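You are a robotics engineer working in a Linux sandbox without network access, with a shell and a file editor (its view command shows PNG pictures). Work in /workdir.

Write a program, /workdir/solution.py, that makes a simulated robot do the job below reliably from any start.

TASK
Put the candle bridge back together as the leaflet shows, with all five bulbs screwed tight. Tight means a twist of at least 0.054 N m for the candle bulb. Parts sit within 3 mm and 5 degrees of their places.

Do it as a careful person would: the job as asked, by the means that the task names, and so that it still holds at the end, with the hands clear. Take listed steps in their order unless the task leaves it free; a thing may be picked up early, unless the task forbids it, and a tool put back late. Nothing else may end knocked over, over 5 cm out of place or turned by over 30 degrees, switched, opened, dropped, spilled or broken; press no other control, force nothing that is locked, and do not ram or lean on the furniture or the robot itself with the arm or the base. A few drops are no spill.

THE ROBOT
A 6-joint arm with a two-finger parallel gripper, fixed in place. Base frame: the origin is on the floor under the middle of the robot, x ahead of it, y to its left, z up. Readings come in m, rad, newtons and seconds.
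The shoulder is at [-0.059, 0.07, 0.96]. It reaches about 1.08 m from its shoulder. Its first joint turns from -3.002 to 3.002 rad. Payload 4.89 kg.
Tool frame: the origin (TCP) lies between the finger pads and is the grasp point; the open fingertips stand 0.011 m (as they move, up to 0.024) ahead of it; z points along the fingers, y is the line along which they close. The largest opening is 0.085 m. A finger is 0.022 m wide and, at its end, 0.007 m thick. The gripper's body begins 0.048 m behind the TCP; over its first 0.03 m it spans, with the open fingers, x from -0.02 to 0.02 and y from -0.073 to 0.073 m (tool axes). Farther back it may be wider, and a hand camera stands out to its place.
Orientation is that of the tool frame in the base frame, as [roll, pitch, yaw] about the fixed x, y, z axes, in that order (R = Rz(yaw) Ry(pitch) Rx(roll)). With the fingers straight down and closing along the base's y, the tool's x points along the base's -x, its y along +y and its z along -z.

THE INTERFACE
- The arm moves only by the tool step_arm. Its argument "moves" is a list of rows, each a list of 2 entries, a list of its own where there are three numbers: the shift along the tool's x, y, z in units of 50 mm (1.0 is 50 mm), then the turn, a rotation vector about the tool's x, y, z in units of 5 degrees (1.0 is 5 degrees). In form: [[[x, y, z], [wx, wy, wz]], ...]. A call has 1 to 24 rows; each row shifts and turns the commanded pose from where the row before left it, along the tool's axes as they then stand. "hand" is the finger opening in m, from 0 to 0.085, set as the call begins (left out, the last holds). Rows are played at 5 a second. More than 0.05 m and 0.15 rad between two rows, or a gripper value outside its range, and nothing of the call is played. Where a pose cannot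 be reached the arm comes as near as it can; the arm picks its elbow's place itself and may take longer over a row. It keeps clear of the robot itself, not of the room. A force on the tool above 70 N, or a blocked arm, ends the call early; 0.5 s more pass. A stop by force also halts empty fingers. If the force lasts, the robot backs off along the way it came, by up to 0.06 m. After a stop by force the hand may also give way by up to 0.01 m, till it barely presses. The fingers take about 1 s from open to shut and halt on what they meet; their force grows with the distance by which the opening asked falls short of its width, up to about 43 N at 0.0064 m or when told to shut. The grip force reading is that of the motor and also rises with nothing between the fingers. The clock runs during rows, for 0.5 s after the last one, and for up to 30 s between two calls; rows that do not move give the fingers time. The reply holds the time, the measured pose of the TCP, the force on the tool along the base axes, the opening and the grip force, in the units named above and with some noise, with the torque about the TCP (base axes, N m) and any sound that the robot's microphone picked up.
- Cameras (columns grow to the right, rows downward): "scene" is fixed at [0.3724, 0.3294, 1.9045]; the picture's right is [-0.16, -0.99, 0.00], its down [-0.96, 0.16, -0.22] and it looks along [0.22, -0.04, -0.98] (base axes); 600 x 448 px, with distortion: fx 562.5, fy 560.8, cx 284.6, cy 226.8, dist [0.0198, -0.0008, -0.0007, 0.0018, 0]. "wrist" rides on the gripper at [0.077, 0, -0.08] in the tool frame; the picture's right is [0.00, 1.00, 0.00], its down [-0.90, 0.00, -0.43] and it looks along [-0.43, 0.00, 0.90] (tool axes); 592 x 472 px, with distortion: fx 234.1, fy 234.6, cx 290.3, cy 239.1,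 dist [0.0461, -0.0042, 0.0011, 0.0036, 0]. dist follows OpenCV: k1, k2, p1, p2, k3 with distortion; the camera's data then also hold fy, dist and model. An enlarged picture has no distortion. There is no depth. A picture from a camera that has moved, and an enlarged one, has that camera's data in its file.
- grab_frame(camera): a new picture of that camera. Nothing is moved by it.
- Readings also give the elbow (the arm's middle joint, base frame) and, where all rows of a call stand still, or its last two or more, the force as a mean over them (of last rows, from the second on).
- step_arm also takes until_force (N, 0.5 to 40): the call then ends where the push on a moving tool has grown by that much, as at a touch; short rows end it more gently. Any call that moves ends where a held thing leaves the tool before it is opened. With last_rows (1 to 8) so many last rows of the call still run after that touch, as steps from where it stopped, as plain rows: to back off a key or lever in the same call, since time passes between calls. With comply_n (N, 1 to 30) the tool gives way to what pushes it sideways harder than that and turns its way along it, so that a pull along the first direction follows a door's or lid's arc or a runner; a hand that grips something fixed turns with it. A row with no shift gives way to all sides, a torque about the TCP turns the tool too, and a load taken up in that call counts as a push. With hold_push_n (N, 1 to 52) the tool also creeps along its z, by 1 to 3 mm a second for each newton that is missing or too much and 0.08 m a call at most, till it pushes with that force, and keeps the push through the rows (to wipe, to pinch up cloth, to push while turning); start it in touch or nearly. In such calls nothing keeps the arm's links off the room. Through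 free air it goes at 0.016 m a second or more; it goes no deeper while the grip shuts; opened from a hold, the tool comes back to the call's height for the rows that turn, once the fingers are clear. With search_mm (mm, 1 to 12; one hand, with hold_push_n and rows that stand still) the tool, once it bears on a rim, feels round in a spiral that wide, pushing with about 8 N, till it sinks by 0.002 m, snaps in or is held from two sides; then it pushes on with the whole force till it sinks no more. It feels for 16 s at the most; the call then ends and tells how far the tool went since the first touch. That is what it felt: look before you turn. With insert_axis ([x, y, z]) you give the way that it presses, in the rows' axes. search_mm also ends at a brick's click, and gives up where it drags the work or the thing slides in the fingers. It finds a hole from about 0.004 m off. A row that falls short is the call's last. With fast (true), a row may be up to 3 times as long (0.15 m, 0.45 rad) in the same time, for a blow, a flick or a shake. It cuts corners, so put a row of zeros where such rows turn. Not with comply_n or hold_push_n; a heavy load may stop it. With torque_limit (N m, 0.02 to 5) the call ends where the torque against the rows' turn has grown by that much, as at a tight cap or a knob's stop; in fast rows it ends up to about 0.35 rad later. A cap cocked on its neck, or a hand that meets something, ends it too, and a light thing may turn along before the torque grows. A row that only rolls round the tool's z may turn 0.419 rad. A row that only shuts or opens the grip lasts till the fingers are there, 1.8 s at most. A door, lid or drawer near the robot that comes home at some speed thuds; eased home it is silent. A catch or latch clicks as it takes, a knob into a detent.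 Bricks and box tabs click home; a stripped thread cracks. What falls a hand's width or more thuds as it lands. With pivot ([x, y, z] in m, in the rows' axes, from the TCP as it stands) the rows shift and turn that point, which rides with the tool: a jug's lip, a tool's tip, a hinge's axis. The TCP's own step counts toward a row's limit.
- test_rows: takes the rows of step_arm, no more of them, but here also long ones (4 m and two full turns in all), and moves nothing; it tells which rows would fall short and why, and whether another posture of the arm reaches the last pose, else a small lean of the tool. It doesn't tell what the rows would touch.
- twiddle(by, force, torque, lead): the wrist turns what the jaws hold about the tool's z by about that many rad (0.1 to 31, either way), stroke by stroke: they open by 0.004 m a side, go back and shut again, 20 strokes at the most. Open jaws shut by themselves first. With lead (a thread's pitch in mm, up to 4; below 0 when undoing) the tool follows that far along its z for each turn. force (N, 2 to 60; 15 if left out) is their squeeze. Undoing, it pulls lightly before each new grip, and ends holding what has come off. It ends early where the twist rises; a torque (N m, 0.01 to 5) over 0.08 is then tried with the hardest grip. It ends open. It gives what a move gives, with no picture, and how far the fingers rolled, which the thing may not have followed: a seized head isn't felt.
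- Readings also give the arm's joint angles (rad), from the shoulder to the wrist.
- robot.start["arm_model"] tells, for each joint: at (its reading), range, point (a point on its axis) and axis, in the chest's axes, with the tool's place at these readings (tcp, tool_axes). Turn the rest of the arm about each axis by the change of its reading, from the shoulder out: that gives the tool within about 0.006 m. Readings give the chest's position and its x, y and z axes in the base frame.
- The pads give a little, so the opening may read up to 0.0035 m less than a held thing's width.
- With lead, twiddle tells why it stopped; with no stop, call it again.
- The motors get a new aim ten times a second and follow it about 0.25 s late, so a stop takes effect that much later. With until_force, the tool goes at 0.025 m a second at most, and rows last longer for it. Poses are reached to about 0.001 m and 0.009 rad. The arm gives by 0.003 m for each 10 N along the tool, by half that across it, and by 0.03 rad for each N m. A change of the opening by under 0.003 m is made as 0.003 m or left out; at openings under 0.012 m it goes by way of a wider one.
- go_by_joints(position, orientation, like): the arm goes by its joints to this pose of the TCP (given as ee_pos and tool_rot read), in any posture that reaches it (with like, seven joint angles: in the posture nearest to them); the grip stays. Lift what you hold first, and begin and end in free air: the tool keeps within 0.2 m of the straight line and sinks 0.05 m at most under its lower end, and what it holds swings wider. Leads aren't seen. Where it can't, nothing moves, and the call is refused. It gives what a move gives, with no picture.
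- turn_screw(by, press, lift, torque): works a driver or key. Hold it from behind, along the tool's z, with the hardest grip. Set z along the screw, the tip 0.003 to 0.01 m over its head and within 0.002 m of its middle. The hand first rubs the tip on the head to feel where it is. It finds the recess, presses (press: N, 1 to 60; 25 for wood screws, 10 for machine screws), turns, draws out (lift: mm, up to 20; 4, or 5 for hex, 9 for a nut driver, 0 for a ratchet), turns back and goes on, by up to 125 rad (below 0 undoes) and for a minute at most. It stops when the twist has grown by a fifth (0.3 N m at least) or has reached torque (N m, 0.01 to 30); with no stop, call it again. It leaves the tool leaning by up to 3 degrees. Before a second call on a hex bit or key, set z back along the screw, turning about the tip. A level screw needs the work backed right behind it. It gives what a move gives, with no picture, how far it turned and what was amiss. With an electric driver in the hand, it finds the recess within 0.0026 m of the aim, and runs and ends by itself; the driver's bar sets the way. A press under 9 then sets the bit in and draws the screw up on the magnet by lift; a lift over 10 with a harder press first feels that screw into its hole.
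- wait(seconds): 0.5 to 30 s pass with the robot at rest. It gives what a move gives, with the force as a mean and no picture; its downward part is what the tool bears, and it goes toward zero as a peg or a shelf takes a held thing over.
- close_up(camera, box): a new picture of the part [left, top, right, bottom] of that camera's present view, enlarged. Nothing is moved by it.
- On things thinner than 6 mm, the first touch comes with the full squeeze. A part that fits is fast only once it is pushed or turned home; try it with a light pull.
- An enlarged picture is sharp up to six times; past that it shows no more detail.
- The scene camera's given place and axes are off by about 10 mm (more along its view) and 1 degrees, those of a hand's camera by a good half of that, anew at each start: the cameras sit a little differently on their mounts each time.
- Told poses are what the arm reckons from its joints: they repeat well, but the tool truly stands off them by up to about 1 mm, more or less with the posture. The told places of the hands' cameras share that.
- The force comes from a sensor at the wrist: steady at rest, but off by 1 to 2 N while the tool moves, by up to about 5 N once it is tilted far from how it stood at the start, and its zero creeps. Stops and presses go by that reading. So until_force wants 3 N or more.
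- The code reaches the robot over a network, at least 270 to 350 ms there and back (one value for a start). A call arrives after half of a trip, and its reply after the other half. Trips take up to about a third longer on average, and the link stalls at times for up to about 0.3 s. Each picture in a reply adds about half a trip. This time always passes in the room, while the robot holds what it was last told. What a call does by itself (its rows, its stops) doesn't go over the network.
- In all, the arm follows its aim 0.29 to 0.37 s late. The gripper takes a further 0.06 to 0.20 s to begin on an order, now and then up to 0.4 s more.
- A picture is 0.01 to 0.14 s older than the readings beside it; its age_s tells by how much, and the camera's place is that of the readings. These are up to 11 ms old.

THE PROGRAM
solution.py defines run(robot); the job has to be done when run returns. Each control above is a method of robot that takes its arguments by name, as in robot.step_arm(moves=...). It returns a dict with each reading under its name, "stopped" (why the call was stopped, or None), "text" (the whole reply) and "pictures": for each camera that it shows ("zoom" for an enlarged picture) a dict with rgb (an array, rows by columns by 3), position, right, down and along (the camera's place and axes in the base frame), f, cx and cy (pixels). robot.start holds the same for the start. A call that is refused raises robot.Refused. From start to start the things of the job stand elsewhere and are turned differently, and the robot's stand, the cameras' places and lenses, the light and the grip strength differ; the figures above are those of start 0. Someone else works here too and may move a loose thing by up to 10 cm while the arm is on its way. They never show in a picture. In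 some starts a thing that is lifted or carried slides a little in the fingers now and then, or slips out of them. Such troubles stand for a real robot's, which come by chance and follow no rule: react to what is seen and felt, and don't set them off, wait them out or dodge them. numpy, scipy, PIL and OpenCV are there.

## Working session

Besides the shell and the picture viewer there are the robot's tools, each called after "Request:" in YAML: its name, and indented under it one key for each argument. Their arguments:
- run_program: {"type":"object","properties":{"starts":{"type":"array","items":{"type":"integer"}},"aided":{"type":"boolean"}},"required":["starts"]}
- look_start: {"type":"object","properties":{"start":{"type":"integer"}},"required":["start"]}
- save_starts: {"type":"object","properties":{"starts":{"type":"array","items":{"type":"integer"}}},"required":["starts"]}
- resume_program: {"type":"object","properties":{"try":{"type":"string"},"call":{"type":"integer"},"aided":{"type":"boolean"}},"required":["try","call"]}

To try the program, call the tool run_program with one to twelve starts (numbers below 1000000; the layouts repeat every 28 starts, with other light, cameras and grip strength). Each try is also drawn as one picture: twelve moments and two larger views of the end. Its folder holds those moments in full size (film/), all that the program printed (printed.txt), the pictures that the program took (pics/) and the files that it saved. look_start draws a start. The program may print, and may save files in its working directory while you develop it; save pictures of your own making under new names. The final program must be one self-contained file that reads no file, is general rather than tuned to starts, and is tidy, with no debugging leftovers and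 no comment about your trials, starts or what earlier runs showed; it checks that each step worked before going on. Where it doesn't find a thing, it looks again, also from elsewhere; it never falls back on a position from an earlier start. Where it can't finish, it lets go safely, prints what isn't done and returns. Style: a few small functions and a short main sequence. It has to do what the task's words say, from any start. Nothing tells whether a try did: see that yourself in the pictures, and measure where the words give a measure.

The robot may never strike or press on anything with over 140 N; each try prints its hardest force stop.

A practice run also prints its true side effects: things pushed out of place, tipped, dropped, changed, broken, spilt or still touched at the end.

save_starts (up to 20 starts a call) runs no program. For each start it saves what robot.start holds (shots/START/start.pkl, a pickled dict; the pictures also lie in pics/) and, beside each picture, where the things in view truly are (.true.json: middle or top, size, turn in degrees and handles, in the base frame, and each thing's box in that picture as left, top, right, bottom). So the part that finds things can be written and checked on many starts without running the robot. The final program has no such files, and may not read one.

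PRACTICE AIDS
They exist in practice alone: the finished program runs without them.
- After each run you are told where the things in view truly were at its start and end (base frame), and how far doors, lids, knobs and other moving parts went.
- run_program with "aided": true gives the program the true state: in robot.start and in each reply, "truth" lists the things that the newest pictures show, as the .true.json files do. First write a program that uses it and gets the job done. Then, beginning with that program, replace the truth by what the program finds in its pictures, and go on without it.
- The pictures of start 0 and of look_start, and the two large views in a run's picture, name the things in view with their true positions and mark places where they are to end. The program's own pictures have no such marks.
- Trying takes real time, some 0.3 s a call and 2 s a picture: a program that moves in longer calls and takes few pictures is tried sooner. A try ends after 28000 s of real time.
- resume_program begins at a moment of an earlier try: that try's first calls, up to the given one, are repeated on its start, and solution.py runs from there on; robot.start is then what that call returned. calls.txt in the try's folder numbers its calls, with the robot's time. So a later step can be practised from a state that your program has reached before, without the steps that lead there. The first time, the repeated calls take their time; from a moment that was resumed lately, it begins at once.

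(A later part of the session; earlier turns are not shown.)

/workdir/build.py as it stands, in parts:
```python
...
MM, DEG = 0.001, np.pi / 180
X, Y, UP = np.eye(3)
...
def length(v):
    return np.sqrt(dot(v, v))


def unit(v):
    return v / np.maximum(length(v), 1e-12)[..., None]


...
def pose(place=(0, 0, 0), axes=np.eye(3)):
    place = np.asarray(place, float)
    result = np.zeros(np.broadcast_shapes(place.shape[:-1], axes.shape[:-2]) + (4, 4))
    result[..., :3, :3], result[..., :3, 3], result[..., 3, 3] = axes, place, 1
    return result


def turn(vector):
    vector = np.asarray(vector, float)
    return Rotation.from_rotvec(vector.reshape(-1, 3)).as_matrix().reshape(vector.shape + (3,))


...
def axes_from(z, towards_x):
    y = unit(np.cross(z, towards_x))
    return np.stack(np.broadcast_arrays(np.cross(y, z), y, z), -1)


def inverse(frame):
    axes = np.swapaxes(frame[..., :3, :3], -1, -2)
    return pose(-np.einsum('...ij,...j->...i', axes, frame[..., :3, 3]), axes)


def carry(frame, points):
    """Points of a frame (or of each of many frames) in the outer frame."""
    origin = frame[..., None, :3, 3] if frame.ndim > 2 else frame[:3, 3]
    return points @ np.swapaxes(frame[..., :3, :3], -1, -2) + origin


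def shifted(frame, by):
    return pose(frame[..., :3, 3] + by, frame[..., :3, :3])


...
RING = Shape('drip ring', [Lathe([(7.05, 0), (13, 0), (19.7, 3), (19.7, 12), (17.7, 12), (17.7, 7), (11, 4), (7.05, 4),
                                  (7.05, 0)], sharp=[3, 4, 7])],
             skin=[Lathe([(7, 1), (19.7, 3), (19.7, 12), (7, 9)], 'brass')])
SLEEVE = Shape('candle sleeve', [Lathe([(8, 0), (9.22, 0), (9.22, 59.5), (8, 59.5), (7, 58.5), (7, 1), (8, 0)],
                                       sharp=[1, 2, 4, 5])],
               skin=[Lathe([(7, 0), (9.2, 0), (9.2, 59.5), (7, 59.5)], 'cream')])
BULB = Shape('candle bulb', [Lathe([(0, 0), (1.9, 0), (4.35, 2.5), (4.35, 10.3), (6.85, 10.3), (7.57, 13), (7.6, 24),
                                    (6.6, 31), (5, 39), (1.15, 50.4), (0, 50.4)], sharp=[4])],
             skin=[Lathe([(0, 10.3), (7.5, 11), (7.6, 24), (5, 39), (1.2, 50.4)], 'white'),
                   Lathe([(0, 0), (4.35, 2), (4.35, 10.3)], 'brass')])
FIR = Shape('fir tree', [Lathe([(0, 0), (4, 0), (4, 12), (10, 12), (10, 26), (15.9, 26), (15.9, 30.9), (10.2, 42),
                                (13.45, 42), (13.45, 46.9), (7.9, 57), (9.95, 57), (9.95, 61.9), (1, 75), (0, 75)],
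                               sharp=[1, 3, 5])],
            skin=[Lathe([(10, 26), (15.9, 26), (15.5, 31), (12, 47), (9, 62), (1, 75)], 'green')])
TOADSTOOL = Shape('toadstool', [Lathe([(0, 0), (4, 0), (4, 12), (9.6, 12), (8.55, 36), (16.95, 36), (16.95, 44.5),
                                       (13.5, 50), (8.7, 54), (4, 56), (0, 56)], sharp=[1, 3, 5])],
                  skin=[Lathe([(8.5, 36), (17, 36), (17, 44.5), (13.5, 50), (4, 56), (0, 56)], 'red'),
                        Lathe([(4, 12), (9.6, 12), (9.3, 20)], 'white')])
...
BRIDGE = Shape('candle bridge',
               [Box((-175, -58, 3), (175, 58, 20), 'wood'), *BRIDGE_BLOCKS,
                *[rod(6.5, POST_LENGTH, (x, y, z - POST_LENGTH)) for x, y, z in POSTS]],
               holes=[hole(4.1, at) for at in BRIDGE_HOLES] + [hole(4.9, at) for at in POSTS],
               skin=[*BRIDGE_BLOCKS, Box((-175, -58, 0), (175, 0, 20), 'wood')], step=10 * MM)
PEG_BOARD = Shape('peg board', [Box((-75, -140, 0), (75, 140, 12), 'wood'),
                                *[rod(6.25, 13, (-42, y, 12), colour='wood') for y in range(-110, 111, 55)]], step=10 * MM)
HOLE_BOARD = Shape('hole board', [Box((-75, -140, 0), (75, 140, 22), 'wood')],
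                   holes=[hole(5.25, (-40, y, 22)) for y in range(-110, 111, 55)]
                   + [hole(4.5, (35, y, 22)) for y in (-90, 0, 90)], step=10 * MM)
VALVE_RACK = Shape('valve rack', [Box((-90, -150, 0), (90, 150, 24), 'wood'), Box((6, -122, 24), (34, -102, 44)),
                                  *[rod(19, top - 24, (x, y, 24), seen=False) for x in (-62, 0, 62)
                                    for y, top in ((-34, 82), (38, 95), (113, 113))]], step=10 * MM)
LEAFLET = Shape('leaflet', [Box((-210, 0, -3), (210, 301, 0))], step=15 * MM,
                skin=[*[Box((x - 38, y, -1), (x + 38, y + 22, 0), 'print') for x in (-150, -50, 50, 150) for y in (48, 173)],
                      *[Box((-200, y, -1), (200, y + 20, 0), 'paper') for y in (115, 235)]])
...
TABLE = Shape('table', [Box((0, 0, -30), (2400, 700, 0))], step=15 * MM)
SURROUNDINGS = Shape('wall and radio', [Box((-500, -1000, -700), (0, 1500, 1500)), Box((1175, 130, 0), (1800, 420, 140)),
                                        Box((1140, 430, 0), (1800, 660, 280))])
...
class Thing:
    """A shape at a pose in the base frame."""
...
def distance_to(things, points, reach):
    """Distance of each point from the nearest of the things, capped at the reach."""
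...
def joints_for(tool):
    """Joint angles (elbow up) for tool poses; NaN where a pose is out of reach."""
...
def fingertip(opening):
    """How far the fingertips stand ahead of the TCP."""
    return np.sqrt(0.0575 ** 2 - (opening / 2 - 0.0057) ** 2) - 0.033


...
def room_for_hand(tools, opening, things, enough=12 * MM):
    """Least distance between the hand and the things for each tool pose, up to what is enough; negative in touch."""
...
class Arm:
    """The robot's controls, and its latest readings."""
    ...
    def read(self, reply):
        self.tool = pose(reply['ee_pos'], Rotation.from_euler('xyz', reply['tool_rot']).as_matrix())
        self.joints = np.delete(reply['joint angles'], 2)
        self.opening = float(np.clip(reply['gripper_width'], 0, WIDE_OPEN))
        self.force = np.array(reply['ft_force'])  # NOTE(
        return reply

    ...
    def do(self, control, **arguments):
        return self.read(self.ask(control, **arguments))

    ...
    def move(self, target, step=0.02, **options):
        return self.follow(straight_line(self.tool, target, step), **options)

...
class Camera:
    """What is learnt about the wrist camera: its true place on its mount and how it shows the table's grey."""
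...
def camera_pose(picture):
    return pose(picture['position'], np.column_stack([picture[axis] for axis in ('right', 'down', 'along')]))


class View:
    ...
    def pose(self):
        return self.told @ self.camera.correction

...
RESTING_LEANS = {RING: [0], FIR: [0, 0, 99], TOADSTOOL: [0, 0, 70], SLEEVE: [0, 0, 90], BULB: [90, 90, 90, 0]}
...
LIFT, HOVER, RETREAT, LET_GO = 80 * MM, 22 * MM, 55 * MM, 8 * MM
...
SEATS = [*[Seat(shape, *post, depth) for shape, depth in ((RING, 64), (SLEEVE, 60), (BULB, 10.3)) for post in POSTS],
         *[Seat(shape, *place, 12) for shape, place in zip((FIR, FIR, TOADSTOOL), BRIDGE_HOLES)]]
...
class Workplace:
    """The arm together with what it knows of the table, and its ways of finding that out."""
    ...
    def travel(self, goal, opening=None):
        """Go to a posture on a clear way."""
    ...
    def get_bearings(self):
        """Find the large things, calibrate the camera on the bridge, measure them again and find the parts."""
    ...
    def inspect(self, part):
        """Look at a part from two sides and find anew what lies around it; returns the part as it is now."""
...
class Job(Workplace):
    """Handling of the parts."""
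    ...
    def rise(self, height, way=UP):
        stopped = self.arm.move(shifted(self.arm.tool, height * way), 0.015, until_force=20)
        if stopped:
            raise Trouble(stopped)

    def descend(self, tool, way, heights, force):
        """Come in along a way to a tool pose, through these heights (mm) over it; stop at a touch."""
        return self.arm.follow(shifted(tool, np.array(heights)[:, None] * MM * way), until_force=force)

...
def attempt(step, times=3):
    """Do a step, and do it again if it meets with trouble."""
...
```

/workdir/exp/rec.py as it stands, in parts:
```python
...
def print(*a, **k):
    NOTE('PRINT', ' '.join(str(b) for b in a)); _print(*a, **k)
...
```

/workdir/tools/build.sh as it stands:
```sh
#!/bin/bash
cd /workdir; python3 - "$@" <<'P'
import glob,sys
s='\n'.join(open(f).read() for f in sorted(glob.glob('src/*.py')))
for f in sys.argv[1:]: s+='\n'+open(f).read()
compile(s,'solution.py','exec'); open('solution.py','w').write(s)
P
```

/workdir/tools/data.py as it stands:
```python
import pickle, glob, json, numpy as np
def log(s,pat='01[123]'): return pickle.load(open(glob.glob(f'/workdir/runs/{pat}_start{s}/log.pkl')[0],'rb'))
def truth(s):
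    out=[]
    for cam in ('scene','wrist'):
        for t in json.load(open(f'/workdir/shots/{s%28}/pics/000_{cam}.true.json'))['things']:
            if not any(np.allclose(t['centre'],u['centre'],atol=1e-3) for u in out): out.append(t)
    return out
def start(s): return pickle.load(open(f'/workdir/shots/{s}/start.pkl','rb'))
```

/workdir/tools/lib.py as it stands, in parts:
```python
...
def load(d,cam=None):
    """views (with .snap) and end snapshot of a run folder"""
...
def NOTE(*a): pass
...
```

```bash
cd /workdir && cat > tools/resume.py <<'E'
"""resume.py DIR VIEW [DIR VIEW ...]: writes exp/state.py; the state is chosen at run time by the tool's place"""
exec(open('/workdir/tools/lib.py').read())
import json,base64
S=[]
for d,i in zip(sys.argv[1::2],map(int,sys.argv[2::2])):
    L=pickle.load(open(f'/workdir/runs/{d}/log.pkl','rb')); V=[l for l in L if l[0]=='view']
    snap=V[i+1][4] if i+1<len(V) else L[-1][1]
    lens=json.load(open(f'/workdir/runs/{d}/pics/000_wrist.json')); lens={k:lens[k] for k in('f','cx','cy','dist')}; lens['shape']=cv2.imread(f'/workdir/runs/{d}/pics/000_wrist.png').shape
    now=V[i][4]
    state=dict(snap,held=now['held'],filled=now['filled'],failed=now['failed'],lens=lens,cot=inverse(V[i][2])@camera_pose(V[i][1]),tool=V[i][2])
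    S.append(state); print(d,'call',now['calls'])
js=json.dumps(S,default=lambda a:a.tolist())
open('/workdir/exp/state.py','w').write('''
import json
STATES = json.loads(%r)
def _arm_init(self, robot):
    self.robot = robot; self.read(robot.start)
    self.state = s = min(STATES, key=lambda s: length(np.array(s['tool'])[:3, 3] - self.tool[:3, 3]))
    self.lens = dict(s['lens'], rgb=np.zeros(s['lens']['shape'])); self.camera = Camera(); self.camera.mount = np.array(s['mount']); self.camera.grey = np.array(s['grey']); self.camera_on_tool = np.array(s['cot'])
Arm.__init__ = _arm_init
def _bearings(self):
    s = self.arm.state; SH = {q.name: q for q in (RING,SLEEVE,BULB,FIR,TOADSTOOL,BRIDGE,PEG_BOARD,HOLE_BOARD,VALVE_RACK,LEAFLET,TABLE,SURROUNDINGS)}
    T = [Thing(SH[n], np.array(p)) for n, p in s['fixed']]
    self.bridge, self.boards, self.leaflet, self.table, self.furniture = T[0], T[1:4], T[4], T[5], T[5:7]
    self.loose = [Thing(SH[n], np.array(p)) for n, p in s['loose']]
    self.filled = [ALL_SEATS[k] for k in s['filled']]; self.finished = list(self.filled)
    self.held = s['held'] and SH[s['held']]; self.grip = np.array(s['grip'])
ALL_SEATS = list(SEATS)
Workplace.get_bearings = _bearings
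'''%js)
E
python3 tools/resume.py 024_start20 136 024_start16 136 024_start11 114 024_start16 108 024_start16 146
cat > exp/e12.py <<'E'
def main(robot):
    job = Job(robot); job.get_bearings(); arm = job.arm
    part = min((p for p in job.loose if p.shape is BULB), key=lambda p: length(p.middle - arm.tool[:3, 3]))
    for k in range(3):
        part = job.inspect(part)
        walls = [job.bridge, *job.boards]
        top = carry(part.pose, np.array([0, 0, 0.0185]))
        side = unit(np.cross(UP, part.axis))
        side = max((side, -side), key=lambda s: distance_to(walls, (top + 8 * MM * s)[None], 0.05)[0])
        for off in np.arange(-4, 12, 0.5) * MM:
            tool = pose(top + off * side + (7.6 * MM + fingertip(0)) * UP, axes_from(-UP, side))
            if np.isnan(joints_for(tool)[0]): tool = tool @ pose(axes=turn(np.pi * UP))
            if room_for_hand(tool[None], 0, job.fixed)[0] > 1.5 * MM: break
        roll = 11 * MM - off - 1.5 * MM
        job.travel(joints_for(shifted(tool, 60 * MM * UP)), 0)
        st = job.descend(tool, UP, [40, 20, 10, 5, 3, 2, 1, 0, -0.7], 4)
        f = arm.do('wait', seconds=0.5)['ft_force']
        NOTE('touch', off / MM, st, (arm.tool - tool)[:3, 3] / MM, np.array(f))
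        st = arm.move(shifted(arm.tool, 2 * roll * side), 0.002)
        NOTE('rolled', roll / MM, st, (arm.tool - tool)[:3, 3] / MM, arm.force)
        job.rise(LIFT)
        old = part.middle; part = job.inspect(part); NOTE('moved', (part.middle - old) / MM, side)
run = main
E
tools/build.sh exp/state.py exp/e12.py exp/rec.py
```

```text
024_start20 call 403
024_start16 call 385
024_start11 call 336
024_start16 call 306
024_start16 call 405
```

Request:
resume_program:
  try: "024_start20"
  call: 403

```text
start 20: the program ran to its end; ended at 1566 s after 40 calls; force stops 0; side effects: none; picture: runs/025_start20/film.png
truly, at the start (base frame, m): candle bridge middle [0.23, 0.645, 0.821], turned 180.0 degrees; drip ring middle [0.661, 0.749, 0.746], turned 15.0 degrees; candle sleeve middle [0.434, 0.772, 0.782], turned -157.0 degrees; drip ring middle [0.243, 0.864, 0.746], turned 11.0 degrees; candle sleeve middle [0.654, 0.554, 0.77], turned 138.0 degrees; drip ring middle [0.435, 0.542, 0.758], turned 147.0 degrees; candle sleeve middle [0.441, 0.882, 0.77], turned -67.0 degrees; drip ring middle [0.342, 0.797, 0.746], turned -41.0 degrees; candle sleeve middle [0.38, 0.505, 0.77], turned -89.0 degrees; drip ring middle [0.251, 0.525, 0.746], turned 67.0 degrees; candle sleeve middle [0.609, 0.531, 0.77], turned -127.0 degrees; fir tree middle [-0.085, 0.878, 0.777], turned -57.0 degrees; toadstool middle [0.269, 0.799, 0.768], turned 135.0 degrees; fir tree middle [-0.159, 0.59, 0.755], turned 4.0 degrees; candle bulb middle [0.029, 0.594, 0.748], turned 83.0 degrees; candle bulb middle [-0.116, 0.547, 0.748], turned 5.0 degrees
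truly, at the end (base frame, m): candle bridge middle [0.229, 0.645, 0.821], turned -180.0 degrees; drip ring middle [0.16, 0.615, 0.818], turned -15.0 degrees; candle sleeve middle [0.369, 0.615, 0.819], turned -156.0 degrees; drip ring middle [0.299, 0.615, 0.818], turned -17.0 degrees; candle sleeve middle [0.16, 0.615, 0.846], turned 140.0 degrees; drip ring middle [0.23, 0.615, 0.845], turned 158.0 degrees; candle sleeve middle [0.09, 0.615, 0.819], turned -78.0 degrees; drip ring middle [0.09, 0.615, 0.791], turned -46.0 degrees; candle sleeve middle [0.3, 0.615, 0.846], turned -91.0 degrees; drip ring middle [0.369, 0.615, 0.791], turned 36.0 degrees; candle sleeve middle [0.229, 0.614, 0.873], turned -131.0 degrees; fir tree middle [-0.085, 0.878, 0.777], turned -57.0 degrees; toadstool middle [0.269, 0.799, 0.768], turned 135.0 degrees; fir tree middle [-0.159, 0.59, 0.755], turned 4.0 degrees; candle bulb middle [0.023, 0.75, 0.747], turned -165.0 degrees; candle bulb middle [0.299, 0.615, 0.891], turned 81.0 degrees
real 1519 cpu 5 calls 40
```

```bash
cd /workdir && cut -c1-200 runs/025_start20/notes.txt
```

```text
v1 c4 inspect <bulb [ 23 750 747] t90> [<bulb [ 22 751 747] t90>] []
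v1 c8 touch 4.50 None (-0.17 -0.49 -0.44) (-0.70 0.30 1.10)
v1 c9 rolled 5.00 None (9.73 2.41 -0.24) (-0.60 0.00 0.40)
v3 c14 inspect <bulb [ 22 751 747] t90> [<bulb [ 22 750 747] t90>] []
v3 c14 moved (0.03 -0.24 0.15) (0.97 0.25 -0.00)
v5 c18 inspect <bulb [ 22 750 747] t90> [<bulb [ 22 750 747] t90>] []
v5 c21 touch 4.50 None (0.21 0.89 -0.05) (-0.60 0.20 1.00)
v5 c22 rolled 5.00 None (10.21 3.79 0.15) (-0.40 0.00 0.80)
v7 c27 inspect <bulb [ 22 750 747] t90> [<bulb [ 23 750 747] t90>] []
v7 c27 moved (0.19 -0.18 0.04) (0.97 0.25 -0.00)
v9 c31 inspect <bulb [ 23 750 747] t90> [<bulb [ 22 751 747] t90>] []
v9 c34 touch 4.50 stopped in row 10: FORCE (-0.21 0.30 -0.40) (-0.80 0.10 1.30)
v9 c35 rolled 5.00 None (9.59 3.20 -0.10) (-1.10 0.30 0.40)
v11 c40 inspect <bulb [ 22 751 747] t90> [<bulb [ 23 750 747] t90>] []
v11 c40 moved (0.25 -0.19 0.41) (0.97 0.25 -0.00)
```

```bash
cd /workdir && sed -i 's/\[40, 20, 10, 5, 3, 2, 1, 0, -0.7\], 4)/[40, 20, 10, 5, 3, 2, *np.arange(1, -5, -0.7)], 4)/' exp/e12.py && tools/build.sh exp/state.py exp/e12.py exp/rec.py
```

```text
(no output)
```

Request:
resume_program:
  try: "024_start20"
  call: 403

```text
start 20: the program ran to its end; ended at 1567 s after 40 calls; force stops 0; side effects: none; picture: runs/026_start20/film.png
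truly, at the start (base frame, m): candle bridge middle [0.23, 0.645, 0.821], turned 180.0 degrees; drip ring middle [0.661, 0.749, 0.746], turned 15.0 degrees; candle sleeve middle [0.434, 0.772, 0.782], turned -157.0 degrees; drip ring middle [0.243, 0.864, 0.746], turned 11.0 degrees; candle sleeve middle [0.654, 0.554, 0.77], turned 138.0 degrees; drip ring middle [0.435, 0.542, 0.758], turned 147.0 degrees; candle sleeve middle [0.441, 0.882, 0.77], turned -67.0 degrees; drip ring middle [0.342, 0.797, 0.746], turned -41.0 degrees; candle sleeve middle [0.38, 0.505, 0.77], turned -89.0 degrees; drip ring middle [0.251, 0.525, 0.746], turned 67.0 degrees; candle sleeve middle [0.609, 0.531, 0.77], turned -127.0 degrees; fir tree middle [-0.085, 0.878, 0.777], turned -57.0 degrees; toadstool middle [0.269, 0.799, 0.768], turned 135.0 degrees; fir tree middle [-0.159, 0.59, 0.755], turned 4.0 degrees; candle bulb middle [0.029, 0.594, 0.748], turned 83.0 degrees; candle bulb middle [-0.116, 0.547, 0.748], turned 5.0 degrees
truly, at the end (base frame, m): candle bridge middle [0.229, 0.645, 0.821], turned -180.0 degrees; drip ring middle [0.16, 0.615, 0.818], turned -15.0 degrees; candle sleeve middle [0.369, 0.615, 0.819], turned -156.0 degrees; drip ring middle [0.299, 0.615, 0.818], turned -17.0 degrees; candle sleeve middle [0.16, 0.615, 0.846], turned 140.0 degrees; drip ring middle [0.23, 0.615, 0.845], turned 158.0 degrees; candle sleeve middle [0.09, 0.615, 0.819], turned -78.0 degrees; drip ring middle [0.09, 0.615, 0.791], turned -46.0 degrees; candle sleeve middle [0.3, 0.615, 0.846], turned -91.0 degrees; drip ring middle [0.369, 0.615, 0.791], turned 36.0 degrees; candle sleeve middle [0.229, 0.614, 0.873], turned -131.0 degrees; fir tree middle [-0.085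, 0.878, 0.777], turned -57.0 degrees; toadstool middle [0.269, 0.799, 0.768], turned 135.0 degrees; fir tree middle [-0.159, 0.59, 0.755], turned 4.0 degrees; candle bulb middle [0.025, 0.75, 0.748], turned -166.0 degrees; candle bulb middle [0.299, 0.615, 0.891], turned 81.0 degrees
real 54 cpu 4 calls 40
```

```bash
cd /workdir && cut -c1-200 runs/026_start20/notes.txt
```

```text
v1 c4 inspect <bulb [ 23 750 747] t90> [<bulb [ 23 751 746] t90>] []
v1 c8 touch 4.50 stopped in row 13: FORCE (0.83 0.57 -0.31) (-0.40 0.00 0.40)
v1 c9 rolled 5.00 None (9.93 2.77 -0.11) (-0.70 0.00 0.20)
v3 c14 inspect <bulb [ 23 751 746] t90> [<bulb [ 23 750 747] t90>] []
v3 c14 moved (0.16 -0.92 0.51) (0.97 0.25 -0.00)
v5 c18 inspect <bulb [ 23 750 747] t90> [<bulb [ 23 750 747] t90>] []
v5 c21 touch 4.00 stopped in row 14: FORCE (0.51 0.45 -0.57) (-0.70 -0.10 1.10)
v5 c22 rolled 5.50 None (10.61 2.55 -0.47) (-1.00 0.20 0.20)
v7 c27 inspect <bulb [ 23 750 747] t90> [<bulb [ 23 750 747] t90>] []
v7 c27 moved (0.48 -0.44 0.17) (0.97 0.25 -0.00)
v9 c31 inspect <bulb [ 23 750 747] t90> [<bulb [ 23 750 747] t90>] []
v9 c34 touch 4.00 stopped in row 15: FORCE (-0.32 -0.47 -1.01) (-1.20 0.00 0.80)
v9 c35 rolled 5.50 None (9.98 2.33 -0.41) (-1.10 0.20 1.60)
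v11 c40 inspect <bulb [ 23 750 747] t90> [<bulb [ 24 750 747] t90>] []
v11 c40 moved (1.35 0.28 0.07) (0.97 0.25 -0.00)
```

```bash
cd /workdir && python3 - <<'E'
s=open('exp/e12.py').read()
s=s.replace("""        st = arm.move(shifted(arm.tool, 2 * roll * side), 0.002)
""","""        at = arm.tool
        st = arm.move(shifted(at, -1.8 * MM * UP), 0.001); NOTE('pressed', st, (arm.tool - tool)[:3, 3] / MM, arm.force)
        st = arm.move(shifted(at, 2 * roll * side - 1.8 * MM * UP), 0.002)
""")
open('exp/e12.py','w').write(s)
E
tools/build.sh exp/state.py exp/e12.py exp/rec.py
```

```text
(no output)
```

Request:
resume_program:
  try: "024_start20"
  call: 403

```text
start 20: the program ran to its end; ended at 1578 s after 43 calls; force stops 0; side effects: none; picture: runs/027_start20/film.png
truly, at the start (base frame, m): candle bridge middle [0.23, 0.645, 0.821], turned 180.0 degrees; drip ring middle [0.661, 0.749, 0.746], turned 15.0 degrees; candle sleeve middle [0.434, 0.772, 0.782], turned -157.0 degrees; drip ring middle [0.243, 0.864, 0.746], turned 11.0 degrees; candle sleeve middle [0.654, 0.554, 0.77], turned 138.0 degrees; drip ring middle [0.435, 0.542, 0.758], turned 147.0 degrees; candle sleeve middle [0.441, 0.882, 0.77], turned -67.0 degrees; drip ring middle [0.342, 0.797, 0.746], turned -41.0 degrees; candle sleeve middle [0.38, 0.505, 0.77], turned -89.0 degrees; drip ring middle [0.251, 0.525, 0.746], turned 67.0 degrees; candle sleeve middle [0.609, 0.531, 0.77], turned -127.0 degrees; fir tree middle [-0.085, 0.878, 0.777], turned -57.0 degrees; toadstool middle [0.269, 0.799, 0.768], turned 135.0 degrees; fir tree middle [-0.159, 0.59, 0.755], turned 4.0 degrees; candle bulb middle [0.029, 0.594, 0.748], turned 83.0 degrees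; candle bulb middle [-0.116, 0.547, 0.748], turned 5.0 degrees
truly, at the end (base frame, m): candle bridge middle [0.229, 0.645, 0.821], turned -180.0 degrees; drip ring middle [0.16, 0.615, 0.818], turned -15.0 degrees; candle sleeve middle [0.369, 0.615, 0.819], turned -156.0 degrees; drip ring middle [0.299, 0.615, 0.818], turned -17.0 degrees; candle sleeve middle [0.16, 0.615, 0.846], turned 140.0 degrees; drip ring middle [0.23, 0.615, 0.845], turned 158.0 degrees; candle sleeve middle [0.09, 0.615, 0.819], turned -78.0 degrees; drip ring middle [0.09, 0.615, 0.791], turned -46.0 degrees; candle sleeve middle [0.3, 0.615, 0.846], turned -91.0 degrees; drip ring middle [0.369, 0.615, 0.791], turned 36.0 degrees; candle sleeve middle [0.229, 0.614, 0.873], turned -131.0 degrees; fir tree middle [-0.085, 0.878, 0.777], turned -57.0 degrees; toadstool middle [0.269, 0.799, 0.768], turned 135.0 degrees; fir tree middle [-0.159, 0.59, 0.755], turned 4.0 degrees; candle bulb middle [0.099, 0.752, 0.748], turned -162.0 degrees; candle bulb middle [0.299, 0.615, 0.891], turned 81.0 degrees
real 60 cpu 4 calls 43
```

```bash
cd /workdir && cut -c1-200 runs/027_start20/notes.txt
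```

```text
v1 c4 inspect <bulb [ 23 750 747] t90> [<bulb [ 23 751 746] t90>] []
v1 c8 touch 4.50 stopped in row 13: FORCE (0.12 -0.06 -0.19) (-0.60 0.10 1.10)
v1 c9 pressed None (0.12 -0.06 -0.29) (-0.60 -1.30 5.20)
v1 c10 rolled 5.00 None (9.22 2.64 0.01) (-1.70 -2.50 9.60)
v3 c15 inspect <bulb [ 23 751 746] t90> [<bulb [ 26 751 747] t90>] []
v3 c15 moved (3.57 0.30 0.74) (0.97 0.25 -0.00)
v5 c19 inspect <bulb [ 26 751 747] t90> [<bulb [ 26 751 747] t90>] []
v5 c22 touch 0.50 stopped in row 14: FORCE (0.04 0.08 -0.80) (-1.00 0.60 0.90)
v5 c23 pressed None (0.04 0.08 -0.90) (-0.70 -0.30 4.90)
v5 c24 rolled 9.00 None (16.14 4.18 -0.90) (-2.80 0.70 9.40)
v7 c29 inspect <bulb [ 26 751 747] t90> [<bulb [ 34 753 747] t90>] []
v7 c29 moved (8.16 1.69 -0.33) (0.97 0.25 -0.00)
v9 c33 inspect <bulb [ 34 753 747] t90> [<bulb [ 35 753 747] t90>] []
v9 c36 touch -4.00 None (-0.10 -0.23 -4.57) (-0.30 0.10 0.90)
v9 c37 pressed None (-0.10 -0.23 -6.57) (-0.80 0.00 0.30)
v9 c38 rolled 13.50 None (25.70 6.67 -6.77) (-1.30 0.10 0.20)
v11 c43 inspect <bulb [ 35 753 747] t90> [<bulb [ 98 752 747] t90>] []
v11 c43 moved (63.37 -0.92 0.58) (0.97 0.25 -0.00)
```

```bash
cd /workdir && cat > exp/e13.py <<'E'
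def run(robot):
    job = Job(robot); attempt(job.get_bearings)
    print(' '.join('%s %d' % (s.name[-5:], sum(p.shape is s for p in job.loose)) for s in RESTING_LEANS))
E
tools/build.sh exp/e13.py exp/rec.py
```

```text
(no output)
```

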